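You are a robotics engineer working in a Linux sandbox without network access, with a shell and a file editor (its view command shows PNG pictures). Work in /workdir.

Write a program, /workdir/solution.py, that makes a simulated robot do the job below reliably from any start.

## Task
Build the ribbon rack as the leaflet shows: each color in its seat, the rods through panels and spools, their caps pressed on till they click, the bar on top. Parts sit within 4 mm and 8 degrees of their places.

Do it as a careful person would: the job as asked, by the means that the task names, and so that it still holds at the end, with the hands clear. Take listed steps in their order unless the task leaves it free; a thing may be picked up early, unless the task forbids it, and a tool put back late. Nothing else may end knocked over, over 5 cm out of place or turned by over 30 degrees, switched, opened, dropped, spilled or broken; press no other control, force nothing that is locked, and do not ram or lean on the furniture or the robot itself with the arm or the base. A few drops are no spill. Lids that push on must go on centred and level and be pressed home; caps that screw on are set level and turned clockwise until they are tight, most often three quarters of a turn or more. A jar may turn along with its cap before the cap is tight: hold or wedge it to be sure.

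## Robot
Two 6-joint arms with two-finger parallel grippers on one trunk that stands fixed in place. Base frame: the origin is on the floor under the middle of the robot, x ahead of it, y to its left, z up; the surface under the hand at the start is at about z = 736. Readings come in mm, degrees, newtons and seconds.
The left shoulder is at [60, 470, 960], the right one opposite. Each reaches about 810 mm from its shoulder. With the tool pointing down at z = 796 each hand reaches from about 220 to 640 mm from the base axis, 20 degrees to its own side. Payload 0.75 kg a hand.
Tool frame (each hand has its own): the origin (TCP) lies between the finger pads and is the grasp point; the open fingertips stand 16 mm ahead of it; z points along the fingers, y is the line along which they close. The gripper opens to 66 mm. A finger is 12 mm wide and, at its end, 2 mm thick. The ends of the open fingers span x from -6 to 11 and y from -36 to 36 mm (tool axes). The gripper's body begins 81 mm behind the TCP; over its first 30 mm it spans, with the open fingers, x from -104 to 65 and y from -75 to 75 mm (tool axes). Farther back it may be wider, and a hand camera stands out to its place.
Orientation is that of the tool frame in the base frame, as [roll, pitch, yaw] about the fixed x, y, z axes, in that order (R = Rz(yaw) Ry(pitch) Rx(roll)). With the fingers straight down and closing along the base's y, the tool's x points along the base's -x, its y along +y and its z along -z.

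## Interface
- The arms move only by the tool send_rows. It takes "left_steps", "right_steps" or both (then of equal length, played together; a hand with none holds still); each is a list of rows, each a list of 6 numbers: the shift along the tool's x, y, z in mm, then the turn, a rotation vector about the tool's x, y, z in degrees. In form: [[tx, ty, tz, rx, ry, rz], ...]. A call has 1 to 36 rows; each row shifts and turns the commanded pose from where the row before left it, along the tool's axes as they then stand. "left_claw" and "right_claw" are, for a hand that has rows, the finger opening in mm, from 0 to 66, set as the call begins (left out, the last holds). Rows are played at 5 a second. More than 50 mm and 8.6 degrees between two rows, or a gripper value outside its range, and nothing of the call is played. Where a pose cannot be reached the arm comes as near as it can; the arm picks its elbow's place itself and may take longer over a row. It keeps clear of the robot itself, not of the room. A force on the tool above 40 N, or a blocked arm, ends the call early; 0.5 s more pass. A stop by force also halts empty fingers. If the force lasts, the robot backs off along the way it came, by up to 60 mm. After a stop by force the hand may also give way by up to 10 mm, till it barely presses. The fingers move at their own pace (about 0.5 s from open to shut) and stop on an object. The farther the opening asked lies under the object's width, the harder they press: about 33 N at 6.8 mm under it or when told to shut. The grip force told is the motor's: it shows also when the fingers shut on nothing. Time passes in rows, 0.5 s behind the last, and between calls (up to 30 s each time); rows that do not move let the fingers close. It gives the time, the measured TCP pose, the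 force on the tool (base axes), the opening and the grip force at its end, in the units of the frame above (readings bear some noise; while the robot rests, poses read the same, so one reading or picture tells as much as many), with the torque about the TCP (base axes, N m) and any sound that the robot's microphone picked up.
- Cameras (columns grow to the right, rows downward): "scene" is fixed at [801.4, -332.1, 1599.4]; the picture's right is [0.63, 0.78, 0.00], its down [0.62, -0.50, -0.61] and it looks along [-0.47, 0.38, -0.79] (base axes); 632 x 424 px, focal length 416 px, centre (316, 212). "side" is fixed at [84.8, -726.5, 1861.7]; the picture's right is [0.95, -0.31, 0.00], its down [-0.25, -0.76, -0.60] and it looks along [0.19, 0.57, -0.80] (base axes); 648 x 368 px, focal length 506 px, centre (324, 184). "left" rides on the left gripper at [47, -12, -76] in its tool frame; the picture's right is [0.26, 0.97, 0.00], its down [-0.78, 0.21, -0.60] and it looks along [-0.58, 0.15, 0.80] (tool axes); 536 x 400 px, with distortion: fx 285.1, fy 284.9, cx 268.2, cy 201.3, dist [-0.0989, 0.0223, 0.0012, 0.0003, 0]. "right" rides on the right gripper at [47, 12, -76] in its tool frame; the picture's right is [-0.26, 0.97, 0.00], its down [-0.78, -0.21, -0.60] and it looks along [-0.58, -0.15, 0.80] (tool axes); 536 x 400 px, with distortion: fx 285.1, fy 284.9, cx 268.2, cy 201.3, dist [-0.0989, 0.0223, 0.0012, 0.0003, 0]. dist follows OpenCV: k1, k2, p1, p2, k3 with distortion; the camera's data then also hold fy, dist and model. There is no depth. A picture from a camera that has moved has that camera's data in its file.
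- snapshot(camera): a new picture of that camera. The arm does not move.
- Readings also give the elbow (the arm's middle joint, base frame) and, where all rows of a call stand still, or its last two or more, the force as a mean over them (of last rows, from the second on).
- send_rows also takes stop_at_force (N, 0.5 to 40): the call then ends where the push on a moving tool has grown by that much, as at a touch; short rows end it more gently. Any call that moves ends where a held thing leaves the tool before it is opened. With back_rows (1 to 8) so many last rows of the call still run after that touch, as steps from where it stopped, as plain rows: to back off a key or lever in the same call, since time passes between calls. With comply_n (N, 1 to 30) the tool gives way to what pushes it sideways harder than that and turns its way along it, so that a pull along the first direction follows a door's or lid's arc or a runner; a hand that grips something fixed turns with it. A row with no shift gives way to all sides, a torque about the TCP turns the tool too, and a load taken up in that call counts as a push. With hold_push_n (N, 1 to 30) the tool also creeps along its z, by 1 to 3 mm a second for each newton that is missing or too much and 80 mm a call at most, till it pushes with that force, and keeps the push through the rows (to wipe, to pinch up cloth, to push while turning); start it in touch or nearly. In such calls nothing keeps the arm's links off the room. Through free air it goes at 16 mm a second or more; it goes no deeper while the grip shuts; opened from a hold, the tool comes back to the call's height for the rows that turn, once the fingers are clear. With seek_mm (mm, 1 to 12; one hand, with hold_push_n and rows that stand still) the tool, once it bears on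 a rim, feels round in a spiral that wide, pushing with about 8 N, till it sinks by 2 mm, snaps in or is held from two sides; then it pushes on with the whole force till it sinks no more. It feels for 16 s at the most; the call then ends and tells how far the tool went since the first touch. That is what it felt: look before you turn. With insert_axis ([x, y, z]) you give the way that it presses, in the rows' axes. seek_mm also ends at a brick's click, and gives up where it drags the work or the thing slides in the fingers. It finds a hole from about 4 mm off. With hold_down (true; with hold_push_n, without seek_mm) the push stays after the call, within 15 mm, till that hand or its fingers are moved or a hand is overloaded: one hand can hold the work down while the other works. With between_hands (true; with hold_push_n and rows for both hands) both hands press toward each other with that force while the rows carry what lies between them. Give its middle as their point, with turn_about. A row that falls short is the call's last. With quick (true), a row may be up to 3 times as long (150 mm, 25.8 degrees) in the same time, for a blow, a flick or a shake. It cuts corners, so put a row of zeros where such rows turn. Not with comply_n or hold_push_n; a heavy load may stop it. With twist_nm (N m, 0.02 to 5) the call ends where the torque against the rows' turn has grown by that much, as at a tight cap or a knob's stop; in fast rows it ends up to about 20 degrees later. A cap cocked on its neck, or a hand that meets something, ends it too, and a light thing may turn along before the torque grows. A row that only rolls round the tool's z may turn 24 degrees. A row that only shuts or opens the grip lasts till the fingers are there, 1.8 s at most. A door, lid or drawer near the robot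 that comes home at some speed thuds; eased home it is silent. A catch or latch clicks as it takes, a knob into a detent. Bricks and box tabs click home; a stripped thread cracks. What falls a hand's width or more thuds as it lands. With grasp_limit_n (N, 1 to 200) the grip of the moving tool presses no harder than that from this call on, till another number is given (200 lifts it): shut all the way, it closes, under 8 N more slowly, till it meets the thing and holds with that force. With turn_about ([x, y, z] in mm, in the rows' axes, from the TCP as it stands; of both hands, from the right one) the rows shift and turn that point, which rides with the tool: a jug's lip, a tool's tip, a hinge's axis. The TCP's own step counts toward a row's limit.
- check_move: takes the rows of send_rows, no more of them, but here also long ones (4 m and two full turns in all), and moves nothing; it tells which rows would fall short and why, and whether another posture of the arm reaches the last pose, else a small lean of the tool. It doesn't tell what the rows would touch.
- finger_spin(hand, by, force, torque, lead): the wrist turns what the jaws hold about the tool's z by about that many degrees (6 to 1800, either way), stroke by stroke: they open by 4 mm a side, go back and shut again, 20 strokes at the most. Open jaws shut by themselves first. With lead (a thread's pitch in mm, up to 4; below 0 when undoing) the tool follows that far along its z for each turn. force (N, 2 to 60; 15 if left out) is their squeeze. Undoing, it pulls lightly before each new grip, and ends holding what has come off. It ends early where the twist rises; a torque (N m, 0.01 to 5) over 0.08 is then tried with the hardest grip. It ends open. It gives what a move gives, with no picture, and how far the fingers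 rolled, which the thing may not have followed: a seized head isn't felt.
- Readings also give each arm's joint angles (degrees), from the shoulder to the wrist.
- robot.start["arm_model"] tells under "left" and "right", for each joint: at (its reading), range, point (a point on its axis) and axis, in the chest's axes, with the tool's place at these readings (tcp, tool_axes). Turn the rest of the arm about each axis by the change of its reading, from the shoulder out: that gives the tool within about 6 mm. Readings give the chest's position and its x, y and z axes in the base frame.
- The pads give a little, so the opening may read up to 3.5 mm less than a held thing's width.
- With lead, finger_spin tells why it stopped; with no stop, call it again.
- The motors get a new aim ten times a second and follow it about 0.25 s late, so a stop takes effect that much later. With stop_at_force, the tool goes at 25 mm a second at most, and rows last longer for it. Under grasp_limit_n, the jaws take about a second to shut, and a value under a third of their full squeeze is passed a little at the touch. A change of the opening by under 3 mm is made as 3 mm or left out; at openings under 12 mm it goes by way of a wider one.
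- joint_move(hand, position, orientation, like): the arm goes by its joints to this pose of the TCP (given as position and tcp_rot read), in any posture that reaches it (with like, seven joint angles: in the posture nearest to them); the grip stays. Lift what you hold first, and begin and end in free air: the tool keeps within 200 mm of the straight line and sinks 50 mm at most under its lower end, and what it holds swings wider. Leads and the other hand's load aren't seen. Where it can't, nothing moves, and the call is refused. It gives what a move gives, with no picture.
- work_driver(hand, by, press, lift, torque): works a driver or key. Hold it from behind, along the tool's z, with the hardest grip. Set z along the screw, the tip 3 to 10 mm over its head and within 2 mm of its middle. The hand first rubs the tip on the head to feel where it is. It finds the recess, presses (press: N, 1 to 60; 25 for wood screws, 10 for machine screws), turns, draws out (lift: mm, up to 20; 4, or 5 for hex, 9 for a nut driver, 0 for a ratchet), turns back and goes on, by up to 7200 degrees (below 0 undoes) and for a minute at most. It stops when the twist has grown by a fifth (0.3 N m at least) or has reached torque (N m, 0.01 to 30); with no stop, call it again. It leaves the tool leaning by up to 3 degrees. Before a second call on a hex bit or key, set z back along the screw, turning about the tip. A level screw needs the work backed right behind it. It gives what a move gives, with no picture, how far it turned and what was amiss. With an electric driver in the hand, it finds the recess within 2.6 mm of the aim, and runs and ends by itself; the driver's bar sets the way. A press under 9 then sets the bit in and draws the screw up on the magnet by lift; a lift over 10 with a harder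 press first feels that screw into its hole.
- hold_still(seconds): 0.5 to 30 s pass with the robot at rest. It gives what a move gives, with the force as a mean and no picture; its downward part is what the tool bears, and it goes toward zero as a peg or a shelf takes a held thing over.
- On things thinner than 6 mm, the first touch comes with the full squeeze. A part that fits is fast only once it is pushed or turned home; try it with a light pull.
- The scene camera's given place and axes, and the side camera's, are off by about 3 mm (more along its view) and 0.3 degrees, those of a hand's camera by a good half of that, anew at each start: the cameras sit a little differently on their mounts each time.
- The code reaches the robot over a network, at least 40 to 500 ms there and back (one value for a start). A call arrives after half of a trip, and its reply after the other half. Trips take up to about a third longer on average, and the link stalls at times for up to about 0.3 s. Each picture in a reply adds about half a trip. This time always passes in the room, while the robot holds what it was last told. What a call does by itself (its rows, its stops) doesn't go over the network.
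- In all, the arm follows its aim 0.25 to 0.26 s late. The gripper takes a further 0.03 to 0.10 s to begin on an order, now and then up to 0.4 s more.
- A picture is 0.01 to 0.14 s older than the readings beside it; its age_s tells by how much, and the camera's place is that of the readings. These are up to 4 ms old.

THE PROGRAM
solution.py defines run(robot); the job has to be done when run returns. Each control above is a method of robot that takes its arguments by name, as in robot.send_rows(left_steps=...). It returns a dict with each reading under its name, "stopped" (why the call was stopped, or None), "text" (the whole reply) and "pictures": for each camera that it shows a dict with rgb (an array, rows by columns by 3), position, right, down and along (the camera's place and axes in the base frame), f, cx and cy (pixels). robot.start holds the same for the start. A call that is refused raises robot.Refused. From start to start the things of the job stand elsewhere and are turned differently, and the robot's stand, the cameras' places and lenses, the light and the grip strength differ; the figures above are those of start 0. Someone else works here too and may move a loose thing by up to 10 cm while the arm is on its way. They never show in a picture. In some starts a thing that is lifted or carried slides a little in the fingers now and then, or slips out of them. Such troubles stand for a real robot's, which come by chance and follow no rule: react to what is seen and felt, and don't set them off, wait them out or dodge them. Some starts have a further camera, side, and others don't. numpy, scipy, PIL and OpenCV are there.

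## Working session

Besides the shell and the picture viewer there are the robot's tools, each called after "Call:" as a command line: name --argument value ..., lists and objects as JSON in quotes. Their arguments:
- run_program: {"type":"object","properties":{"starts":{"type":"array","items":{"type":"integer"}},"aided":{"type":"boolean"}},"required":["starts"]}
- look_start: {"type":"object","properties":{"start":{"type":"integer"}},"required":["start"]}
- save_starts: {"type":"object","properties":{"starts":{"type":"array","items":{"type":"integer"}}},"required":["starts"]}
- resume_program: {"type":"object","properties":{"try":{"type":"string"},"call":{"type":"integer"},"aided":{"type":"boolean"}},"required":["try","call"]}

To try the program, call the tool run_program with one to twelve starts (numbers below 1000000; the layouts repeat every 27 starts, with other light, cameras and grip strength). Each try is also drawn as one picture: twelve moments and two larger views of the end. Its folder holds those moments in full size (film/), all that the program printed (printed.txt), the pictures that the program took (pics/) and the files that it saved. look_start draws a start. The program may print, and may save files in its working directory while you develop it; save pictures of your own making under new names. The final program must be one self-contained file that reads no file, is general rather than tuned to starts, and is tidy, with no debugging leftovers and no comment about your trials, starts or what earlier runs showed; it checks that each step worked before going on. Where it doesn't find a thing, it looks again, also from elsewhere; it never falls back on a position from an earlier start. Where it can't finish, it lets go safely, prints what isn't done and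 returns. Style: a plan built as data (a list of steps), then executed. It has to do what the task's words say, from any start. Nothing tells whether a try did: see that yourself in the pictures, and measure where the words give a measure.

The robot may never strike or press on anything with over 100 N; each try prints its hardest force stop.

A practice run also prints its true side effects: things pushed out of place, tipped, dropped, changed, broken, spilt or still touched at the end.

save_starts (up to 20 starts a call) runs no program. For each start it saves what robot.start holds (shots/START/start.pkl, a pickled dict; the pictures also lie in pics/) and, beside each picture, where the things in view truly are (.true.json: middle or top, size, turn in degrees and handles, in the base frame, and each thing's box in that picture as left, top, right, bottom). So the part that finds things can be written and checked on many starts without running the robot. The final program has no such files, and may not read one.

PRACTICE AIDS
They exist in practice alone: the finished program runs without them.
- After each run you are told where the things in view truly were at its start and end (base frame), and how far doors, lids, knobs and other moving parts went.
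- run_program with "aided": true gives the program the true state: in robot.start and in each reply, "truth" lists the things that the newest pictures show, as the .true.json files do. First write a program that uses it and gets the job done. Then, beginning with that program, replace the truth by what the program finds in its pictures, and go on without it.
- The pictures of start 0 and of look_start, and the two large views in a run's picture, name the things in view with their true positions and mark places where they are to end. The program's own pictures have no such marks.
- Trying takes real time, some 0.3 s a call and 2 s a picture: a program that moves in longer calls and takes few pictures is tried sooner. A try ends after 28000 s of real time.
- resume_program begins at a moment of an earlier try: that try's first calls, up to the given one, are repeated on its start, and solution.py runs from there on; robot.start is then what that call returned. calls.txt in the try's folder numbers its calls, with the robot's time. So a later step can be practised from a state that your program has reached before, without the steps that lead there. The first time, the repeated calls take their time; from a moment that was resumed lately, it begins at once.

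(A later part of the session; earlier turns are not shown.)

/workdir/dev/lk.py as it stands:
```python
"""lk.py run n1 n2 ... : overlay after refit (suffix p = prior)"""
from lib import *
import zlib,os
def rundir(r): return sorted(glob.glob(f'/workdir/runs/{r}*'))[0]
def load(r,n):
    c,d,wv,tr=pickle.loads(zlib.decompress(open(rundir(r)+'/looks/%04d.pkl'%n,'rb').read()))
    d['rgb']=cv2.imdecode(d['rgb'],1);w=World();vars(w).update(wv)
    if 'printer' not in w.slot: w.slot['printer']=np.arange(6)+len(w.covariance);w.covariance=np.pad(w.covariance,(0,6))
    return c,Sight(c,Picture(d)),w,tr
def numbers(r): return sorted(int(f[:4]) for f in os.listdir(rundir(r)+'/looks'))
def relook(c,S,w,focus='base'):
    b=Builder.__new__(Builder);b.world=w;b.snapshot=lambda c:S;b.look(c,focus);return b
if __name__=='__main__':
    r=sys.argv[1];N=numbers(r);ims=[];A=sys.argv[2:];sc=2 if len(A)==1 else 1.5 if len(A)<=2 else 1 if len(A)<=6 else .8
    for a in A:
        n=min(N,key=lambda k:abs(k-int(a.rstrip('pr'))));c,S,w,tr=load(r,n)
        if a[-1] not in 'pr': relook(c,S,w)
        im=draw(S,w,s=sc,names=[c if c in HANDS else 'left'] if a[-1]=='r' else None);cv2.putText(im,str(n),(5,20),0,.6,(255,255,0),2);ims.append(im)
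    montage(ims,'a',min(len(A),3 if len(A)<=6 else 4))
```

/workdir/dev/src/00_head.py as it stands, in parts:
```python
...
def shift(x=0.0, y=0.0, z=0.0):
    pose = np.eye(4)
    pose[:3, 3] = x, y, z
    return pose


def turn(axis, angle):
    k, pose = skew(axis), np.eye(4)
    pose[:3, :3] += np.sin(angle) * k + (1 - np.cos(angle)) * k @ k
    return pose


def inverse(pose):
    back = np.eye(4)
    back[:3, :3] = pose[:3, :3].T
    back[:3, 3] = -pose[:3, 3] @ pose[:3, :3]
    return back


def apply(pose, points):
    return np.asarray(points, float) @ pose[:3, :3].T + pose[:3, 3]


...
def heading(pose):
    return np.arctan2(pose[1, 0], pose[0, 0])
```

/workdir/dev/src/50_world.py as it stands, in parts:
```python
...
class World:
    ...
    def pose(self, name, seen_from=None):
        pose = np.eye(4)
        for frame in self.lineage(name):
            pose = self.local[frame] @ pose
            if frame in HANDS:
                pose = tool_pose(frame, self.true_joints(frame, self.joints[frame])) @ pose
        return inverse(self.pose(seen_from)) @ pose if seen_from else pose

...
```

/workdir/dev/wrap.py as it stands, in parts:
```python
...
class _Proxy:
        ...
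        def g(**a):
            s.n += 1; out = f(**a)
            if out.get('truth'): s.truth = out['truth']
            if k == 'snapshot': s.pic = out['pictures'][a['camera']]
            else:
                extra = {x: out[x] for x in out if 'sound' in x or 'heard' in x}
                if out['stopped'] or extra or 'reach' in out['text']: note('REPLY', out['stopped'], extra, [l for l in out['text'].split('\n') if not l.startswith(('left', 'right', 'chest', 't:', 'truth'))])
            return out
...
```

Call:
run_program --starts '[29,84,39,40,41,43,44,45,46,47,48,49]' --aided true

```text
start 29: the program ran to its end; ended at 1073 s after 524 calls; force stops 0; side effects: none; picture: runs/031_start29/film.png
truly, at the start (base frame, mm): oak rack base middle [515.0, -17.0, 757.0], turned -85.0 degrees; red ribbon spool middle [350.0, 103.0, 770.0], turned -170.0 degrees; orange ribbon spool middle [386.0, -244.0, 770.0], turned 172.0 degrees; yellow ribbon spool middle [332.0, 206.0, 770.0], turned -170.0 degrees; green ribbon spool middle [400.0, -141.0, 770.0], turned 172.0 degrees; blue ribbon spool middle [372.0, -347.0, 770.0], turned 172.0 degrees; purple ribbon spool middle [359.0, 52.0, 770.0], turned -170.0 degrees; pink ribbon spool middle [379.0, -296.0, 770.0], turned 172.0 degrees; teal ribbon spool middle [323.0, 257.0, 770.0], turned -170.0 degrees; brown ribbon spool middle [393.0, -193.0, 770.0], turned 172.0 degrees; black ribbon spool middle [341.0, 155.0, 770.0], turned -170.0 degrees; white end panel middle [534.0, -181.0, 793.0], turned -92.0 degrees; white end panel middle [532.0, -231.0, 793.0], turned -92.0 degrees; wooden rod middle [502.0, 255.0, 761.0], turned -170.0 degrees; wooden rod middle [554.0, 263.0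, 761.0], turned -170.0 degrees; oak tie bar middle [640.0, -64.0, 750.0], turned -102.0 degrees
truly, at the end (base frame, mm): oak rack base middle [515.0, -17.0, 757.0], turned -85.0 degrees; red ribbon spool middle [474.0, 32.0, 782.0], turned 5.0 degrees; orange ribbon spool middle [476.0, 5.0, 782.0], turned 5.0 degrees; yellow ribbon spool middle [480.0, -21.0, 782.0], turned 5.0 degrees; green ribbon spool middle [481.0, -47.0, 782.0], turned 5.0 degrees; blue ribbon spool middle [484.0, -73.0, 782.0], turned 5.0 degrees; purple ribbon spool middle [547.0, 38.0, 782.0], turned 5.0 degrees; pink ribbon spool middle [549.0, 12.0, 782.0], turned 5.0 degrees; teal ribbon spool middle [551.0, -14.0, 782.0], turned 5.0 degrees; brown ribbon spool middle [554.0, -40.0, 782.0], turned 5.0 degrees; black ribbon spool middle [556.0, -66.0, 782.0], turned 5.0 degrees; white end panel middle [508.0, 58.0, 793.0], turned -85.0 degrees; white end panel middle [521.0, -93.0, 793.0], turned -85.0 degrees; wooden rod middle [479.0, -16.0, 781.0], turned -175.0 degrees; wooden rod middle [551.0, -10.0, 781.0], turned 5.0 degrees; oak tie bar middle [515.0, -17.0, 830.0], turned -85.0 degrees

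start 84: the program ran to its end; ended at 975 s after 509 calls; force stops 0; side effects: none; picture: runs/031_start84/film.png
truly, at the start (base frame, mm): oak rack base middle [381.0, 440.0, 746.0], turned -81.0 degrees; red ribbon spool middle [256.0, 329.0, 759.0], turned -169.0 degrees; orange ribbon spool middle [327.0, 46.0, 759.0], turned 176.0 degrees; yellow ribbon spool middle [236.0, 431.0, 759.0], turned -169.0 degrees; green ribbon spool middle [334.0, 149.0, 759.0], turned 176.0 degrees; blue ribbon spool middle [320.0, -58.0, 759.0], turned 176.0 degrees; purple ribbon spool middle [266.0, 278.0, 759.0], turned -169.0 degrees; pink ribbon spool middle [323.0, -6.0, 759.0], turned 176.0 degrees; teal ribbon spool middle [226.0, 482.0, 759.0], turned -169.0 degrees; brown ribbon spool middle [330.0, 97.0, 759.0], turned 176.0 degrees; black ribbon spool middle [246.0, 380.0, 759.0], turned -169.0 degrees; white end panel middle [534.0, 63.0, 782.0], turned -107.0 degrees; white end panel middle [520.0, 15.0, 782.0], turned -107.0 degrees; wooden rod middle [489.0, 472.0, 750.0], turned -176.0 degrees; wooden rod middle [541.0, 476.0, 750.0], turned -176.0 degrees; oak tie bar middle [498.0, 232.0, 739.0], turned -85.0 degrees
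truly, at the end (base frame, mm): oak rack base middle [444.0, 203.0, 746.0], turned -85.0 degrees; red ribbon spool middle [403.0, 252.0, 771.0], turned 5.0 degrees; orange ribbon spool middle [405.0, 226.0, 772.0], turned -175.0 degrees; yellow ribbon spool middle [408.0, 199.0, 771.0], turned 5.0 degrees; green ribbon spool middle [411.0, 174.0, 771.0], turned -175.0 degrees; blue ribbon spool middle [414.0, 147.0, 771.0], turned -175.0 degrees; purple ribbon spool middle [475.0, 259.0, 772.0], turned 5.0 degrees; pink ribbon spool middle [477.0, 232.0, 771.0], turned -175.0 degrees; teal ribbon spool middle [480.0, 206.0, 772.0], turned -175.0 degrees; brown ribbon spool middle [483.0, 180.0, 771.0], turned -175.0 degrees; black ribbon spool middle [484.0, 153.0, 772.0], turned -175.0 degrees; white end panel middle [437.0, 277.0, 782.0], turned -85.0 degrees; white end panel middle [451.0, 127.0, 782.0], turned -85.0 degrees; wooden rod middle [409.0, 203.0, 771.0], turned -175.0 degrees; wooden rod middle [479.0, 209.0, 771.0], turned -175.0 degrees; oak tie bar middle [444.0, 202.0, 819.0], turned -85.0 degrees

start 39: the program ran to its end; ended at 902 s after 492 calls; force stops 0; side effects: none; picture: runs/031_start39/film.png
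truly, at the start (base frame, mm): oak rack base middle [473.0, -7.0, 761.0], turned 92.0 degrees; red ribbon spool middle [295.0, 174.0, 774.0], turned -163.0 degrees; orange ribbon spool middle [364.0, -268.0, 774.0], turned -165.0 degrees; yellow ribbon spool middle [265.0, 274.0, 774.0], turned -163.0 degrees; green ribbon spool middle [336.0, -168.0, 774.0], turned -165.0 degrees; blue ribbon spool middle [391.0, -369.0, 774.0], turned -165.0 degrees; purple ribbon spool middle [310.0, 125.0, 774.0], turned -163.0 degrees; pink ribbon spool middle [377.0, -318.0, 774.0], turned -165.0 degrees; teal ribbon spool middle [250.0, 324.0, 774.0], turned -163.0 degrees; brown ribbon spool middle [350.0, -218.0, 774.0], turned -165.0 degrees; black ribbon spool middle [280.0, 224.0, 774.0], turned -163.0 degrees; white end panel middle [527.0, -165.0, 797.0], turned -86.0 degrees; white end panel middle [530.0, -214.0, 797.0], turned -86.0 degrees; wooden rod middle [462.0, 281.0, 765.0], turned -136.0 degrees; wooden rod middle [499.0, 317.0, 765.0], turned -136.0 degrees; oak tie bar middle [614.0, -50.0, 754.0], turned 94.0 degrees
truly, at the end (base frame, mm): oak rack base middle [474.0, -9.0, 761.0], turned 91.0 degrees; red ribbon spool middle [436.0, 42.0, 787.0], turned 2.0 degrees; orange ribbon spool middle [439.0, 16.0, 786.0], turned 2.0 degrees; yellow ribbon spool middle [439.0, -10.0, 786.0], turned 1.0 degrees; green ribbon spool middle [439.0, -36.0, 787.0], turned 1.0 degrees; blue ribbon spool middle [440.0, -63.0, 786.0], turned 1.0 degrees; purple ribbon spool middle [508.0, 44.0, 786.0], turned 1.0 degrees; pink ribbon spool middle [509.0, 18.0, 786.0], turned 1.0 degrees; teal ribbon spool middle [511.0, -8.0, 787.0], turned 1.0 degrees; brown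 ribbon spool middle [512.0, -34.0, 787.0], turned 1.0 degrees; black ribbon spool middle [511.0, -60.0, 787.0], turned 1.0 degrees; white end panel middle [472.0, 66.0, 797.0], turned -89.0 degrees; white end panel middle [476.0, -85.0, 797.0], turned -89.0 degrees; wooden rod middle [439.0, -7.0, 786.0], turned 1.0 degrees; wooden rod middle [510.0, -5.0, 786.0], turned 1.0 degrees; oak tie bar middle [474.0, -10.0, 834.0], turned 91.0 degrees

start 40: the program ran to its end; ended at 857 s after 471 calls; force stops 0; side effects: none; picture: runs/031_start40/film.png
truly, at the start (base frame, mm): oak rack base middle [467.0, 44.0, 752.0], turned 109.0 degrees; red ribbon spool middle [295.0, 217.0, 765.0], turned -178.0 degrees; orange ribbon spool middle [311.0, -230.0, 765.0], turned -169.0 degrees; yellow ribbon spool middle [291.0, 320.0, 765.0], turned -178.0 degrees; green ribbon spool middle [291.0, -128.0, 765.0], turned -169.0 degrees; blue ribbon spool middle [331.0, -332.0, 765.0], turned -169.0 degrees; purple ribbon spool middle [297.0, 165.0, 765.0], turned -178.0 degrees; pink ribbon spool middle [321.0, -281.0, 765.0], turned -169.0 degrees; teal ribbon spool middle [289.0, 372.0, 765.0], turned -178.0 degrees; brown ribbon spool middle [301.0, -179.0, 765.0], turned -169.0 degrees; black ribbon spool middle [293.0, 268.0, 765.0], turned -178.0 degrees; white end panel middle [470.0, -183.0, 788.0], turned -97.0 degrees; white end panel middle [464.0, -233.0, 788.0], turned -97.0 degrees; wooden rod middle [483.0, 328.0, 756.0], turned 161.0 degrees; wooden rod middle [532.0, 311.0, 756.0], turned 161.0 degrees; oak tie bar middle [602.0, 96.0, 745.0], turned -84.0 degrees
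truly, at the end (base frame, mm): oak rack base middle [467.0, 44.0, 752.0], turned 109.0 degrees; red ribbon spool middle [416.0, 82.0, 778.0], turned 19.0 degrees; orange ribbon spool middle [424.0, 57.0, 778.0], turned 19.0 degrees; yellow ribbon spool middle [433.0, 32.0, 778.0], turned 19.0 degrees; green ribbon spool middle [442.0, 7.0, 778.0], turned 19.0 degrees; blue ribbon spool middle [450.0, -17.0, 778.0], turned 18.0 degrees; purple ribbon spool middle [485.0, 105.0, 777.0], turned -161.0 degrees; pink ribbon spool middle [493.0, 81.0, 778.0], turned 19.0 degrees; teal ribbon spool middle [502.0, 55.0, 777.0], turned 19.0 degrees; brown ribbon spool middle [510.0, 31.0, 777.0], turned 19.0 degrees; black ribbon spool middle [519.0, 6.0, 777.0], turned 19.0 degrees; white end panel middle [442.0, 115.0, 788.0], turned -71.0 degrees; white end panel middle [491.0, -28.0, 788.0], turned -71.0 degrees; wooden rod middle [432.0, 36.0, 777.0], turned -161.0 degrees; wooden rod middle [501.0, 59.0, 777.0], turned -161.0 degrees; oak tie bar middle [467.0, 43.0, 825.0], turned -71.0 degrees

start 41: the program ran to its end; ended at 916 s after 494 calls; force stops 0; side effects: none; picture: runs/031_start41/film.png
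truly, at the start (base frame, mm): oak rack base middle [452.0, 120.0, 749.0], turned -86.0 degrees; red ribbon spool middle [320.0, 297.0, 762.0], turned -175.0 degrees; orange ribbon spool middle [306.0, -17.0, 762.0], turned -163.0 degrees; yellow ribbon spool middle [312.0, 400.0, 762.0], turned -175.0 degrees; green ribbon spool middle [276.0, 83.0, 762.0], turned -163.0 degrees; blue ribbon spool middle [335.0, -117.0, 762.0], turned -163.0 degrees; purple ribbon spool middle [325.0, 245.0, 762.0], turned -175.0 degrees; pink ribbon spool middle [320.0, -67.0, 762.0], turned -163.0 degrees; teal ribbon spool middle [308.0, 452.0, 762.0], turned -175.0 degrees; brown ribbon spool middle [291.0, 33.0, 762.0], turned -163.0 degrees; black ribbon spool middle [316.0, 348.0, 762.0], turned -175.0 degrees; white end panel middle [515.0, -84.0, 785.0], turned -57.0 degrees; white end panel middle [542.0, -126.0, 785.0], turned -57.0 degrees; wooden rod middle [441.0, 350.0, 753.0], turned -151.0 degrees; wooden rod middle [486.0, 375.0, 753.0], turned -151.0 degrees; oak tie bar middle [576.0, 144.0, 742.0], turned -77.0 degrees
truly, at the end (base frame, mm): oak rack base middle [453.0, 120.0, 749.0], turned -86.0 degrees; red ribbon spool middle [413.0, 169.0, 774.0], turned -176.0 degrees; orange ribbon spool middle [416.0, 144.0, 774.0], turned 4.0 degrees; yellow ribbon spool middle [418.0, 117.0, 774.0], turned -176.0 degrees; green ribbon spool middle [418.0, 91.0, 774.0], turned -176.0 degrees; blue ribbon spool middle [420.0, 65.0, 774.0], turned 4.0 degrees; purple ribbon spool middle [486.0, 175.0, 774.0], turned 4.0 degrees; pink ribbon spool middle [487.0, 148.0, 774.0], turned -176.0 degrees; teal ribbon spool middle [488.0, 122.0, 774.0], turned 4.0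 degrees; brown ribbon spool middle [491.0, 96.0, 774.0], turned 4.0 degrees; black ribbon spool middle [492.0, 69.0, 774.0], turned 4.0 degrees; white end panel middle [448.0, 195.0, 785.0], turned -86.0 degrees; white end panel middle [458.0, 44.0, 785.0], turned -86.0 degrees; wooden rod middle [418.0, 121.0, 773.0], turned -176.0 degrees; wooden rod middle [490.0, 126.0, 773.0], turned -176.0 degrees; oak tie bar middle [452.0, 119.0, 822.0], turned -86.0 degrees

start 43: the program ran to its end; ended at 799 s after 409 calls; force stops 0; side effects: none; picture: runs/031_start43/film.png
truly, at the start (base frame, mm): oak rack base middle [465.0, 114.0, 758.0], turned 13.0 degrees; red ribbon spool middle [267.0, 233.0, 771.0], turned -169.0 degrees; orange ribbon spool middle [357.0, -115.0, 771.0], turned -157.0 degrees; yellow ribbon spool middle [247.0, 335.0, 771.0], turned -169.0 degrees; green ribbon spool middle [316.0, -19.0, 771.0], turned -157.0 degrees; blue ribbon spool middle [397.0, -210.0, 771.0], turned -157.0 degrees; purple ribbon spool middle [277.0, 182.0, 771.0], turned -169.0 degrees; pink ribbon spool middle [377.0, -162.0, 771.0], turned -157.0 degrees; teal ribbon spool middle [237.0, 386.0, 771.0], turned -169.0 degrees; brown ribbon spool middle [336.0, -67.0, 771.0], turned -157.0 degrees; black ribbon spool middle [257.0, 284.0, 771.0], turned -169.0 degrees; white end panel middle [510.0, -129.0, 794.0], turned -58.0 degrees; white end panel middle [537.0, -171.0, 794.0], turned -58.0 degrees; wooden rod middle [471.0, 374.0, 762.0], turned -167.0 degrees; wooden rod middle [522.0, 386.0, 762.0], turned -167.0 degrees; oak tie bar middle [592.0, 156.0, 751.0], turned -78.0 degrees
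truly, at the end (base frame, mm): oak rack base middle [413.0, 102.0, 758.0], turned -98.0 degrees; red ribbon spool middle [386.0, 159.0, 783.0], turned -8.0 degrees; orange ribbon spool middle [381.0, 134.0, 783.0], turned 172.0 degrees; yellow ribbon spool middle [377.0, 108.0, 783.0], turned -8.0 degrees; green ribbon spool middle [375.0, 81.0, 783.0], turned -8.0 degrees; blue ribbon spool middle [370.0, 55.0, 783.0], turned -8.0 degrees; purple ribbon spool middle [455.0, 150.0, 783.0], turned 172.0 degrees; pink ribbon spool middle [453.0, 124.0, 783.0], turned -8.0 degrees; teal ribbon spool middle [450.0, 98.0, 783.0], turned -8.0 degrees; brown ribbon spool middle [446.0, 71.0, 784.0], turned 172.0 degrees; black ribbon spool middle [441.0, 46.0, 783.0], turned -8.0 degrees; white end panel middle [394.0, -24.0, 763.0], turned 82.0 degrees; white end panel middle [537.0, -171.0, 794.0], turned -58.0 degrees; wooden rod middle [471.0, 374.0, 762.0], turned -167.0 degrees; wooden rod middle [522.0, 386.0, 762.0], turned -167.0 degrees; oak tie bar middle [592.0, 156.0, 751.0], turned -78.0 degrees
Trouble with the base: the base is not where it was
Trouble with the first panel: a move was cut short: stopped in row 6 (left hand): the held thing left the tool; the commanded pose is now the measured one
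Trouble with the first panel: the first panel is out of reach
Trouble with the first panel: the first panel is out of reach
Trouble with the first panel: the first panel is out of reach
Trouble with the first panel: the first panel is out of reach
Trouble with the first panel: the first panel is out of reach
Trouble with the first panel: the first panel is out of reach
step 11 <run_path>.Trouble: the first panel is not in its place after 8 attempts

start 44: the program ran to its end; ended at 907 s after 504 calls; force stops 0; side effects: none; picture: runs/031_start44/film.png
truly, at the start (base frame, mm): oak rack base middle [454.0, 90.0, 763.0], turned -81.0 degrees; red ribbon spool middle [306.0, 261.0, 776.0], turned -175.0 degrees; orange ribbon spool middle [325.0, -123.0, 776.0], turned -173.0 degrees; yellow ribbon spool middle [298.0, 365.0, 776.0], turned -175.0 degrees; green ribbon spool middle [313.0, -20.0, 776.0], turned -173.0 degrees; blue ribbon spool middle [337.0, -226.0, 776.0], turned -173.0 degrees; purple ribbon spool middle [310.0, 209.0, 776.0], turned -175.0 degrees; pink ribbon spool middle [331.0, -175.0, 776.0], turned -173.0 degrees; teal ribbon spool middle [294.0, 417.0, 776.0], turned -175.0 degrees; brown ribbon spool middle [319.0, -71.0, 776.0], turned -173.0 degrees; black ribbon spool middle [302.0, 313.0, 776.0], turned -175.0 degrees; white end panel middle [533.0, -70.0, 800.0], turned -80.0 degrees; white end panel middle [542.0, -119.0, 800.0], turned -80.0 degrees; wooden rod middle [486.0, 341.0, 767.0], turned -158.0 degrees; wooden rod middle [534.0, 361.0, 767.0], turned -158.0 degrees; oak tie bar middle [575.0, 135.0, 756.0], turned 88.0 degrees
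truly, at the end (base frame, mm): oak rack base middle [454.0, 90.0, 763.0], turned -81.0 degrees; red ribbon spool middle [410.0, 136.0, 788.0], turned -171.0 degrees; orange ribbon spool middle [414.0, 110.0, 789.0], turned -171.0 degrees; yellow ribbon spool middle [418.0, 84.0, 789.0], turned 9.0 degrees; green ribbon spool middle [423.0, 58.0, 789.0], turned 9.0 degrees; blue ribbon spool middle [427.0, 33.0, 789.0], turned 9.0 degrees; purple ribbon spool middle [482.0, 148.0, 789.0], turned 9.0 degrees; pink ribbon spool middle [485.0, 122.0, 788.0], turned 9.0 degrees; teal ribbon spool middle [489.0, 96.0, 789.0], turned 9.0 degrees; brown ribbon spool middle [494.0, 70.0, 789.0], turned 9.0 degrees; black ribbon spool middle [499.0, 43.0, 789.0], turned 9.0 degrees; white end panel middle [442.0, 164.0, 800.0], turned -81.0 degrees; white end panel middle [466.0, 15.0, 800.0], turned -81.0 degrees; wooden rod middle [418.0, 88.0, 788.0], turned -171.0 degrees; wooden rod middle [488.0, 99.0, 788.0], turned -171.0 degrees; oak tie bar middle [454.0, 90.0, 836.0], turned 100.0 degrees

start 45: the program ran to its end; ended at 1090 s after 532 calls; force stops 0; side effects: none; picture: runs/031_start45/film.png
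truly, at the start (base frame, mm): oak rack base middle [458.0, 93.0, 766.0], turned -81.0 degrees; red ribbon spool middle [293.0, 147.0, 779.0], turned 179.0 degrees; orange ribbon spool middle [331.0, -66.0, 779.0], turned -176.0 degrees; yellow ribbon spool middle [294.0, 251.0, 779.0], turned 179.0 degrees; green ribbon spool middle [324.0, 38.0, 779.0], turned -176.0 degrees; blue ribbon spool middle [339.0, -169.0, 779.0], turned -176.0 degrees; purple ribbon spool middle [292.0, 95.0, 779.0], turned 179.0 degrees; pink ribbon spool middle [335.0, -117.0, 779.0], turned -176.0 degrees; teal ribbon spool middle [295.0, 303.0, 779.0], turned 179.0 degrees; brown ribbon spool middle [328.0, -14.0, 779.0], turned -176.0 degrees; black ribbon spool middle [294.0, 199.0, 779.0], turned 179.0 degrees; white end panel middle [465.0, -116.0, 802.0], turned -96.0 degrees; white end panel middle [460.0, -166.0, 802.0], turned -96.0 degrees; wooden rod middle [480.0, 355.0, 770.0], turned -173.0 degrees; wooden rod middle [531.0, 361.0, 770.0], turned -173.0 degrees; oak tie bar middle [580.0, -33.0, 759.0], turned -89.0 degrees
truly, at the end (base frame, mm): oak rack base middle [458.0, 93.0, 766.0], turned -81.0 degrees; red ribbon spool middle [414.0, 140.0, 791.0], turned -171.0 degrees; orange ribbon spool middle [418.0, 113.0, 791.0], turned 9.0 degrees; yellow ribbon spool middle [423.0, 88.0, 791.0], turned -171.0 degrees; green ribbon spool middle [426.0, 61.0, 791.0], turned 9.0 degrees; blue ribbon spool middle [431.0, 36.0, 791.0], turned 9.0 degrees; purple ribbon spool middle [486.0, 151.0, 791.0], turned 9.0 degrees; pink ribbon spool middle [489.0, 125.0, 791.0], turned -171.0 degrees; teal ribbon spool middle [493.0, 98.0, 791.0], turned 9.0 degrees;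 brown ribbon spool middle [498.0, 73.0, 791.0], turned -171.0 degrees; black ribbon spool middle [503.0, 47.0, 791.0], turned 9.0 degrees; white end panel middle [446.0, 168.0, 802.0], turned -81.0 degrees; white end panel middle [470.0, 19.0, 802.0], turned -81.0 degrees; wooden rod middle [422.0, 92.0, 790.0], turned -171.0 degrees; wooden rod middle [493.0, 104.0, 790.0], turned -171.0 degrees; oak tie bar middle [313.0, 7.0, 790.0], turned -2.0 degrees
Trouble with the bar: the bar does not go in
Trouble with the bar: the bar is out of reach
Trouble with the bar: the bar is out of reach
Trouble with the bar: the bar is out of reach
Trouble with the bar: the bar is out of reach
Trouble with the bar: the bar is out of reach
Trouble with the bar: the bar is out of reach
Trouble with the bar: the bar is out of reach
step 17 <run_path>.Trouble: the bar is not in its place after 8 attempts

start 46: the program ran to its end; ended at 964 s after 539 calls; force stops 0; side effects: none; picture: runs/031_start46/film.png
truly, at the start (base frame, mm): oak rack base middle [520.0, 26.0, 761.0], turned -83.0 degrees; red ribbon spool middle [322.0, 68.0, 774.0], turned 171.0 degrees; orange ribbon spool middle [367.0, -206.0, 774.0], turned -168.0 degrees; yellow ribbon spool middle [338.0, 171.0, 774.0], turned 171.0 degrees; green ribbon spool middle [345.0, -104.0, 774.0], turned -168.0 degrees; blue ribbon spool middle [389.0, -307.0, 774.0], turned -168.0 degrees; purple ribbon spool middle [314.0, 17.0, 774.0], turned 171.0 degrees; pink ribbon spool middle [378.0, -256.0, 774.0], turned -168.0 degrees; teal ribbon spool middle [346.0, 222.0, 774.0], turned 171.0 degrees; brown ribbon spool middle [356.0, -155.0, 774.0], turned -168.0 degrees; black ribbon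 spool middle [330.0, 120.0, 774.0], turned 171.0 degrees; white end panel middle [574.0, -175.0, 798.0], turned -88.0 degrees; white end panel middle [576.0, -225.0, 798.0], turned -88.0 degrees; wooden rod middle [478.0, 267.0, 765.0], turned -170.0 degrees; wooden rod middle [529.0, 277.0, 765.0], turned -170.0 degrees; oak tie bar middle [438.0, -200.0, 754.0], turned 95.0 degrees
truly, at the end (base frame, mm): oak rack base middle [520.0, 29.0, 761.0], turned -82.0 degrees; red ribbon spool middle [477.0, 76.0, 786.0], turned -172.0 degrees; orange ribbon spool middle [480.0, 50.0, 786.0], turned 8.0 degrees; yellow ribbon spool middle [485.0, 23.0, 786.0], turned 8.0 degrees; green ribbon spool middle [488.0, -2.0, 787.0], turned 8.0 degrees; blue ribbon spool middle [490.0, -28.0, 787.0], turned 8.0 degrees; purple ribbon spool middle [547.0, 85.0, 787.0], turned 8.0 degrees; pink ribbon spool middle [551.0, 59.0, 787.0], turned 8.0 degrees; teal ribbon spool middle [555.0, 34.0, 787.0], turned 8.0 degrees; brown ribbon spool middle [558.0, 8.0, 787.0], turned 8.0 degrees; black ribbon spool middle [562.0, -18.0, 787.0], turned 8.0 degrees; white end panel middle [509.0, 103.0, 798.0], turned 98.0 degrees; white end panel middle [529.0, -47.0, 798.0], turned -82.0 degrees; wooden rod middle [484.0, 27.0, 786.0], turned -172.0 degrees; wooden rod middle [555.0, 37.0, 786.0], turned -172.0 degrees; oak tie bar middle [519.0, 27.0, 834.0], turned 98.0 degrees

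start 47: the program ran to its end; ended at 1023 s after 508 calls; force stops 0; side effects: none; picture: runs/031_start47/film.png
truly, at the start (base frame, mm): oak rack base middle [424.0, 30.0, 756.0], turned -88.0 degrees; red ribbon spool middle [280.0, 168.0, 769.0], turned -177.0 degrees; orange ribbon spool middle [312.0, -249.0, 769.0], turned -173.0 degrees; yellow ribbon spool middle [274.0, 272.0, 769.0], turned -177.0 degrees; green ribbon spool middle [299.0, -146.0, 769.0], turned -173.0 degrees; blue ribbon spool middle [325.0, -353.0, 769.0], turned -173.0 degrees; purple ribbon spool middle [283.0, 116.0, 769.0], turned -177.0 degrees; pink ribbon spool middle [318.0, -301.0, 769.0], turned -173.0 degrees; teal ribbon spool middle [271.0, 324.0, 769.0], turned -177.0 degrees; brown ribbon spool middle [305.0, -198.0, 769.0], turned -173.0 degrees; black ribbon spool middle [277.0, 220.0, 769.0], turned -177.0 degrees; white end panel middle [483.0, -126.0, 792.0], turned -83.0 degrees; white end panel middle [489.0, -175.0, 792.0], turned -83.0 degrees; wooden rod middle [496.0, 266.0, 760.0], turned -179.0 degrees; wooden rod middle [548.0, 267.0, 760.0], turned -179.0 degrees; oak tie bar middle [606.0, -26.0, 749.0], turned -84.0 degrees
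truly, at the end (base frame, mm): oak rack base middle [424.0, 30.0, 756.0], turned -88.0 degrees; red ribbon spool middle [387.0, 81.0, 781.0], turned -178.0 degrees; orange ribbon spool middle [388.0, 55.0, 782.0], turned 2.0 degrees; yellow ribbon spool middle [389.0, 29.0, 782.0], turned 2.0 degrees; green ribbon spool middle [389.0, 2.0, 782.0], turned 2.0 degrees; blue ribbon spool middle [391.0, -24.0, 782.0], turned 2.0 degrees; purple ribbon spool middle [459.0, 84.0, 781.0], turned 2.0 degrees; pink ribbon spool middle [458.0, 58.0, 781.0], turned 2.0 degrees; teal ribbon spool middle [461.0, 31.0, 782.0], turned 2.0 degrees; brown ribbon spool middle [461.0, 5.0, 782.0], turned 2.0 degrees; black ribbon spool middle [462.0, -22.0, 782.0], turned 2.0 degrees; white end panel middle [421.0, 105.0, 792.0], turned -88.0 degrees; white end panel middle [427.0, -46.0, 792.0], turned -88.0 degrees; wooden rod middle [388.0, 32.0, 781.0], turned -178.0 degrees; wooden rod middle [460.0, 35.0, 781.0], turned -177.0 degrees; oak tie bar middle [424.0, 29.0, 829.0], turned -88.0 degrees

start 48: the program ran to its end; ended at 1022 s after 552 calls; force stops 0; side effects: none; picture: runs/031_start48/film.png
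truly, at the start (base frame, mm): oak rack base middle [509.0, 64.0, 752.0], turned -81.0 degrees; red ribbon spool middle [293.0, 72.0, 765.0], turned -171.0 degrees; orange ribbon spool middle [413.0, -178.0, 765.0], turned -173.0 degrees; yellow ribbon spool middle [277.0, 175.0, 765.0], turned -171.0 degrees; green ribbon spool middle [400.0, -75.0, 765.0], turned -173.0 degrees; blue ribbon spool middle [426.0, -281.0, 765.0], turned -173.0 degrees; purple ribbon spool middle [301.0, 20.0, 765.0], turned -171.0 degrees; pink ribbon spool middle [419.0, -229.0, 765.0], turned -173.0 degrees; teal ribbon spool middle [269.0, 226.0, 765.0], turned -171.0 degrees; brown ribbon spool middle [406.0, -126.0, 765.0], turned -173.0 degrees; black ribbon spool middle [285.0, 123.0, 765.0], turned -171.0 degrees; white end panel middle [538.0, -108.0, 788.0], turned -60.0 degrees; white end panel middle [564.0, -151.0, 788.0], turned -60.0 degrees; wooden rod middle [501.0, 366.0, 756.0], turned -175.0 degrees; wooden rod middle [553.0, 370.0, 756.0], turned -175.0 degrees; oak tie bar middle [386.0, 274.0, 745.0], turned -117.0 degrees
truly, at the end (base frame, mm): oak rack base middle [509.0, 64.0, 752.0], turned -81.0 degrees; red ribbon spool middle [467.0, 111.0, 777.0], turned 9.0 degrees; orange ribbon spool middle [470.0, 85.0, 777.0], turned 9.0 degrees; yellow ribbon spool middle [474.0, 58.0, 777.0], turned 9.0 degrees; green ribbon spool middle [478.0, 33.0, 777.0], turned -172.0 degrees; blue ribbon spool middle [482.0, 6.0, 777.0], turned 9.0 degrees; purple ribbon spool middle [538.0, 121.0, 777.0], turned 9.0 degrees; pink ribbon spool middle [542.0, 95.0, 777.0], turned -171.0 degrees; teal ribbon spool middle [545.0, 70.0, 778.0], turned 9.0 degrees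; brown ribbon spool middle [549.0, 43.0, 778.0], turned 9.0 degrees; black ribbon spool middle [553.0, 17.0, 778.0], turned 9.0 degrees; white end panel middle [498.0, 138.0, 788.0], turned -81.0 degrees; white end panel middle [521.0, -11.0, 788.0], turned -81.0 degrees; wooden rod middle [474.0, 62.0, 776.0], turned -171.0 degrees; wooden rod middle [545.0, 73.0, 776.0], turned -171.0 degrees; oak tie bar middle [510.0, 63.0, 825.0], turned -81.0 degrees

start 49: the program ran to its end; ended at 1024 s after 491 calls; force stops 0; side effects: none; picture: runs/031_start49/film.png
truly, at the start (base frame, mm): oak rack base middle [438.0, 82.0, 761.0], turned -82.0 degrees; red ribbon spool middle [281.0, 126.0, 774.0], turned 177.0 degrees; orange ribbon spool middle [328.0, -194.0, 774.0], turned -172.0 degrees; yellow ribbon spool middle [286.0, 229.0, 774.0], turned 177.0 degrees; green ribbon spool middle [313.0, -91.0, 774.0], turned -172.0 degrees; blue ribbon spool middle [342.0, -297.0, 774.0], turned -172.0 degrees; purple ribbon spool middle [278.0, 74.0, 774.0], turned 177.0 degrees; pink ribbon spool middle [335.0, -245.0, 774.0], turned -172.0 degrees; teal ribbon spool middle [288.0, 281.0, 774.0], turned 177.0 degrees; brown ribbon spool middle [320.0, -142.0, 774.0], turned -172.0 degrees; black ribbon spool middle [283.0, 178.0, 774.0], turned 177.0 degrees; white end panel middle [449.0, -105.0, 797.0], turned -67.0 degrees; white end panel middle [469.0, -151.0, 797.0], turned -67.0 degrees; wooden rod middle [406.0, 360.0, 765.0], turned 152.0 degrees; wooden rod middle [452.0, 336.0, 765.0], turned 152.0 degrees; oak tie bar middle [613.0, 110.0, 754.0], turned 89.0 degrees
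truly, at the end (base frame, mm): oak rack base middle [438.0, 82.0, 761.0], turned -82.0 degrees; red ribbon spool middle [395.0, 130.0, 787.0], turned -172.0 degrees; orange ribbon spool middle [399.0, 103.0, 786.0], turned 8.0 degrees; yellow ribbon spool middle [403.0, 78.0, 786.0], turned -172.0 degrees; green ribbon spool middle [407.0, 51.0, 786.0], turned -172.0 degrees; blue ribbon spool middle [409.0, 26.0, 786.0], turned 7.0 degrees; purple ribbon spool middle [468.0, 140.0, 786.0], turned 8.0 degrees; pink ribbon spool middle [471.0, 113.0, 786.0], turned 8.0 degrees; teal ribbon spool middle [475.0, 88.0, 786.0], turned -172.0 degrees; brown ribbon spool middle [477.0, 61.0, 786.0], turned -172.0 degrees; black ribbon spool middle [482.0, 36.0, 786.0], turned 8.0 degrees; white end panel middle [429.0, 157.0, 797.0], turned -82.0 degrees; white end panel middle [449.0, 8.0, 797.0], turned -82.0 degrees; wooden rod middle [404.0, 81.0, 785.0], turned -172.0 degrees; wooden rod middle [475.0, 91.0, 785.0], turned -172.0 degrees; oak tie bar middle [439.0, 82.0, 834.0], turned 98.0 degrees
```

```bash
cd /workdir; n=$(grep -n "STEP 17" runs/031_start45/log.txt | cut -d: -f1); sed -n "$n,\$p" runs/031_start45/log.txt | grep -v "  mv \|align\|pursue base" | cut -c1-130 | head -48
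```

```text
[437] STEP 17 set_in ['bar'] real 1790 t 900.00
[437] choice 6.11 right base [ 0.   0.  79.6] lean 40.00
[440]    pursue bar [0.93 0.93] 0.72 [-1.3   0.15 -0.11  0.04  0.13 -0.03]
[440]    pursue bar [0.94 0.94] 0.71 [-0.01  0.09 -0.22  0.06 -0.03 -0.  ]
[442]    pursue bar [0.96 0.96] 0.72 [ 0.26 -0.37 -0.47  0.04  0.01  0.  ]
[445] grasp bar 10.90 33.10
[447]    pursue bar [0.79 0.79 0.  ] 0.43 [-0.92  0.14  0.98 -0.86  0.22 -0.05]
[447] in hand [-0.92  0.14  0.96 -0.86  0.22 -0.05]
[448] watch [  0  25 130] 0.22
[450]    pursue bar [0.81 0.81 0.  ] 0.81 [-0.31  0.15 -0.01  1.23  0.15  0.08]
[451]    pursue bar [0.85 0.85 0.  ] 0.42 [-0.02  0.14  0.39 -0.21  0.02  0.09]
[453]    pursue bar [0.76 0.76 0.  ] 0.91 [-0.37 -0.39  0.03  0.03 -0.2   0.3 ]
[454]    pursue bar [0.94 0.94 0.  ] 0.42 [-0.23  0.14  0.43 -0.07  0.01 -0.09]
[458]    pursue bar [0.88 0.88 0.  ] 0.82 [-0.    1.56  0.19 -0.23 -0.   -0.48]
[459]    pursue bar [0.96 0.96 0.  ] 0.42 [-0.15 -0.18  0.43 -0.19  0.19  0.37]
[459]  stage 8 [-1.43  2.39 15.86] [ 0.1   0.61 -0.59]
[459] CAUGHT bar 15.86 [-1.43  2.39 15.86] [-0.72  0.75  0.  ]
[462]    pursue bar [0.77 0.77 0.  ] 0.84 [ 0.13 -0.48  0.38 -0.05  0.34  0.13]
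[463]    pursue bar [0.94 0.94 0.  ] 0.42 [-0.29  0.    0.26 -0.14  0.2   0.08]
[468]    pursue bar [0.83 0.83 0.  ] 0.76 [ 0.06 -0.04  0.   -0.26  0.27 -0.13]
[469]    pursue bar [0.95 0.95 0.  ] 0.41 [-0.13  0.05  0.3  -0.17 -0.   -0.02]
[469]  stage 8 [ 0.52 -0.81  9.41] [-0.1   0.44 -0.09]
[471]    pursue bar [0.82 0.82 0.  ] 0.70 [-0.01  0.21  0.09 -0.19 -0.21 -0.57]
[472]    pursue bar [0.96 0.96 0.  ] 0.42 [ 0.41  0.02  0.25 -0.74 -0.95  0.04]
[472]  stage -0.50 [-1.36 -0.63  7.88] [-0.35 -0.42 -0.33]
[472] CAUGHT bar 7.88 [-1.36 -0.63  7.88] [-1.25  0.29  0.  ]
[475]    pursue bar [0.78 0.78 0.  ] 0.68 [-0.01 -0.03  0.22 -0.13 -0.08 -0.06]
[476]    pursue bar [0.96 0.96 0.  ] 0.42 [ 0.14 -0.24  0.54 -1.29 -0.48  0.14]
[476]  stage -0.50 [-2.3   0.35  9.27] [-0.95  0.6  -0.05]
[476] CAUGHT bar 9.27 [-2.3   0.35  9.27] [-1.75  0.4   0.  ]
[479]    pursue bar [0.8 0.8 0. ] 0.71 [-0.    0.04 -0.03  0.11  0.02 -0.14]
[480]    pursue bar [0.94 0.94 0.  ] 0.42 [-0.31 -0.07  0.5  -0.66  0.19  0.07]
[480]  stage 8 [1.36 0.47 9.72] [-0.43  0.32  0.26]
[482]    pursue bar [0.79 0.79 0.  ] 0.65 [ 0.03  0.05 -0.    0.19  0.05 -0.17]
[483]    pursue bar [0.94 0.94 0.  ] 0.42 [ 0.2  -0.06  0.09 -0.55 -0.41  0.03]
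[483]  stage -0.50 [-4.57  0.52 10.09] [0.12 1.09 0.02]
[483] CAUGHT bar 10.09 [-4.57  0.52 10.09] [-2.15  0.58  0.  ]
[486]    pursue bar [0.77 0.77 0.  ] 0.72 [-0.29 -0.12 -0.15  0.82 -0.59  0.46]
[487]    pursue bar [0.95 0.95 0.  ] 0.42 [-0.77  0.05  0.07  0.05  0.8  -0.11]
[487]  stage 8 [ 0.71  0.01 11.54] [1.11 0.55 0.11]
[487] CAUGHT bar 11.54 [ 0.71  0.01 11.54] [-1.37  0.47  0.  ]
[490]    pursue bar [0.78 0.78 0.  ] 0.72 [-0.03  0.02 -0.09  0.4  -0.08  0.08]
[491]    pursue bar [0.96 0.96 0.  ] 0.41 [-0.38  0.    0.67 -0.49  0.13  0.04]
[491]  stage 8 [-0.29  0.46 12.07] [0.1  0.67 0.17]
[491] CAUGHT bar 12.07 [-0.29  0.46 12.07] [-1.24  0.61  0.  ]
[494]    pursue bar [0.74 0.74 2.  ] 0.71 [ 0.2   0.25 -0.06  0.5   0.15  0.02]
[495]    pursue bar [0.94 0.94 0.  ] 0.41 [-0.39 -0.09  0.59 -0.61  0.19  0.02]
[495]  stage 8 [-1.47 -0.16 12.03] [0.19 0.83 0.13]
```

```bash
cd /workdir/dev; export OMP_NUM_THREADS=1 OPENBLAS_NUM_THREADS=1; cat > q6.py <<'E'
from lk import *
import lib;lib.note=lambda *a:0
r=sys.argv[1]
for n in map(int,sys.argv[2:]):
    c,S,w,tr=load(r,n);g=lambda k:[t for t in tr if k in t['name']][0]
    try:
        B=shift(*g('base')['centre'])@shift(z=-16)@turn(Z,heading(w.pose('base')));t=apply(inverse(B),g('bar')['centre'])-9*Z;tl=g('bar')['tilt']
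    except IndexError: t=tl=None
    h=w.parent['bar'];print(n,c,'est',apply(w.pose('bar','base'),9*Z)-(0,0,88.6),'true',t is not None and t-(0,0,79.6),tl,'tool',w.pose(h,'base')[:3,3],'grip',w.pose(h,'bar')[:3,3],'sd',np.sqrt(np.diag(w.covariance)[w.slot['bar']])[:3])
E
python q6.py 031_start45 447 450 453 458 462 468 471 475 479 482 486 490 494; sed -n '/^\[452\]/,/^\[485\]/p' ../runs/031_start45/log.txt | grep " mv\|align" | cut -c1-175;  python lk.py 031_start45 453 454 471 472 494 495 >/dev/null
```

```text
447 right est [142.47 100.65 -32.23] true [142.4   98.69 -33.6 ] 25 tool [175.18  91.57  65.36] grip [33.65  0.   19.03] sd [1.5 1.5 1.5]
450 left est [ 0.83 -0.25 61.07] true [ 1.81 -1.32 58.4 ] 1 tool [ 35.3   -0.61 158.99] grip [34.5  -0.38 18.2 ] sd [1.4  1.02 1.58]
453 left est [-1.63  0.32 28.6 ] true [-1.97  0.32 25.4 ] 0 tool [ 33.    -0.24 126.32] grip [34.61 -0.31 18.19] sd [0.68 0.22 1.06]
458 left est [-0.88 -0.58  9.5 ] true [-0.68  2.13 13.4 ] 1 tool [ 34.21  -0.95 106.62] grip [35.07 -0.45 17.59] sd [0.73 0.44 1.06]
462 left est [ 0.9  -0.39 26.81] true [ 1.82 -1.3  24.4 ] 1 tool [ 36.12  -0.91 123.53] grip [35.22 -0.57 17.12] sd [0.66 0.2  1.  ]
468 left est [ 0.59 -1.15  9.22] true [ 1.81 -1.31  6.4 ] 1 tool [ 35.73  -1.65 105.88] grip [35.13 -0.6  17.14] sd [0.7  0.44 1.02]
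471 left est [-1.58 -0.82  7.51] true [-0.16 -0.99  3.4 ] 2 tool [ 33.56  -1.41 103.72] grip [35.05 -0.65 17.03] sd [0.7  0.44 1.02]
475 left est [-2.12  0.57  8.68] true [-0.99  0.16  3.4 ] 3 tool [ 32.97  -0.22 103.6 ] grip [34.95 -0.71 16.07] sd [0.75 0.44 1.04]
479 left est [1.05 0.36 9.73] true [3.12 0.49 3.4 ] 3 tool [ 36.06  -0.38 104.26] grip [34.97 -0.88 15.11] sd [0.75 0.45 0.98]
482 left est [-3.96  0.41  9.52] true [-2.96  0.48  3.4 ] 4 tool [ 31.44  -0.48 103.01] grip [35.27 -0.93 14.73] sd [0.76 0.45 0.95]
486 left est [ 1.41 -0.03 11.97] true [ 2.96 -0.49  6.4 ] 4 tool [ 36.56  -1.1  105.78] grip [35.11 -0.9  14.46] sd [0.8  0.46 0.95]
490 left est [ 0.2   0.5  11.28] true [ 1.97 -0.33  6.4 ] 3 tool [ 36.25  -0.4  105.29] grip [35.99 -0.96 14.74] sd [0.68 0.46 0.98]
494 left est [-1.1  -0.48 11.53] true [ 0.99 -0.17  6.4 ] 3 tool [ 35.18  -1.5  105.11] grip [36.24 -1.06 14.28] sd [0.66 0.45 0.95]
[452]   mv r [465.3  62.  877.9] dq [-0.14  2.36  1.84  1.86 -2.98 -1.87] short [-0.13 -0.07  0.18  0.05  0.23 -0.57] F [-0.7, -0.7, 2.9] w 10.90
[455]   mv r [464.8  60.3 871.1] dq [-0.17 -1.02  2.34  0.5  -1.83 -1.42] short [-0.07 -0.11  0.13  0.01  0.01  0.08] F [0.3, -1.0, 2.1] w 10.90
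[455]   align [0.81 0.51 0.36] [-0.81 -0.36 -0.33]
[456]   mv r [465.8  59.3 870.1] dq [-0.07 -0.11  0.15  0.    0.01  0.07] short [ 0.08 -0.27  0.26 -0.09 -0.11 -0.03] F [-3.8, -3.1, 1.3] w 10.90
[456]   align [0.33 0.58 1.38] [ 0.33  0.51 -1.35]
[457]   mv r [464.5  60.4 858.4] dq [ 0.08  0.57  1.39  0.54 -1.69 -1.39] short [-0.06  0.04  0.14 -0.05 -0.13  0.01] F [3.2, 1.8, 3.7] w 10.90
[460]   mv r [466.1  59.7 875.6] dq [ 0.05 -0.6  -0.7  -0.87  1.66  0.74] short [ 0.04  0.27  0.03 -0.08  0.05  0.04] F [-1.1, -0.6, -3.4] w 10.90
[461]   mv r [465.1  58.5 875. ] dq [ 0.04  0.06 -0.36 -0.27  0.53  0.44] short [ 0.06  0.21 -0.65 -0.16  0.27  0.44] F [2.8, 3.0, 2.3] w 10.90
[464]   mv r [464.6  58.6 870.2] dq [ 0.21  0.24  0.14 -0.65 -0.41  0.31] short [ 0.1   0.11 -0.37 -0.15  0.3   0.21] F [-4.3, -5.5, 2.1] w 10.90
[464]   align [0.78 0.96 0.6 ] [ 0.78  0.78 -0.47]
[465]   mv r [463.1  59.8 871.7] dq [ 0.1   0.11 -0.37 -0.15  0.3   0.21] short [-0.06  0.07  0.03 -0.04 -0.07  0.01] F [2.4, 0.5, 3.3] w 10.90
[465]   align [0.64 0.79 1.08] [-0.64 -0.66  1.  ]
[466]   mv r [464.3  58.9 871.9] dq [-0.06  0.07  0.03 -0.04 -0.07  0.01] short [ 0.04  0.15 -0.1   0.06  0.04  0.11] F [2.2, 1.6, 2.4] w 10.90
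[466]   align [0.45 0.53 1.1 ] [0.45 0.49 1.1 ]
[467]   mv r [463.7  59.2 857.4] dq [ 0.04  1.    1.03  0.68 -1.55 -1.21] short [ 0.02  0.21 -0.24 -0.13  0.08  0.39] F [2.2, 1.6, 3.1] w 10.90
[470]   mv r [463.4  61.4 855.3] dq [ 0.11  0.82  0.06 -0.22 -0.63 -0.4 ] short [-0.07  0.68 -0.17 -0.41  0.18  0.4 ] F [-1.7, -2.5, 6.4] w 10.90
[473]   mv r [463.7  60.5 863.4] dq [-0.24 -0.83  0.32  0.33  0.34 -0.56] short [-0.03  0.08 -0.12 -0.06 -0.   -0.16] F [6.3, 6.5, -3.7] w 10.90
[474]   mv r [464.4  62.4 855.1] dq [-0.16  0.76  1.73  0.87 -1.93 -2.05] short [-0.05  0.36  0.38 -0.96  0.12  0.15] F [6.8, 6.9, 8.0] w 10.90
[477]   mv r [464.6  61.  864. ] dq [ 0.12 -1.64  1.36 -1.06 -0.3   0.12] short [ 0.01 -0.18  0.48  0.15 -0.3   0.12] F [11.2, 8.9, -3.2] w 10.90
[478]   mv r [464.8  59.8 855.8] dq [-0.08  0.2   1.53  0.72 -1.38 -1.01] short [ 0.08  0.02  0.13 -0.28 -0.05  0.49] F [-2.1, -1.1, 2.5] w 10.90
[481]   mv r [463.8  63.4 854.5] dq [ 0.23  0.21  1.42  0.06 -1.78 -0.8 ] short [-0.13  0.24  0.7  -1.03 -0.01  0.3 ] F [5.4, 4.7, 8.5] w 10.90
[484]   mv r [464.3  59.4 863.5] dq [-0.11 -1.14  0.05 -1.63  1.34  1.45] short [ 0.09  0.02 -0.15 -0.25  0.06 -0.05] F [5.2, 5.3, -4.0] w 10.90
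[485]   mv r [464.   58.4 857.4] dq [-0.03  0.    1.86  0.6  -1.44 -1.65] short [ 0.    0.28 -0.01 -0.2   0.25 -0.05] F [11.3, 9.7, 0.1] w 10.90
```

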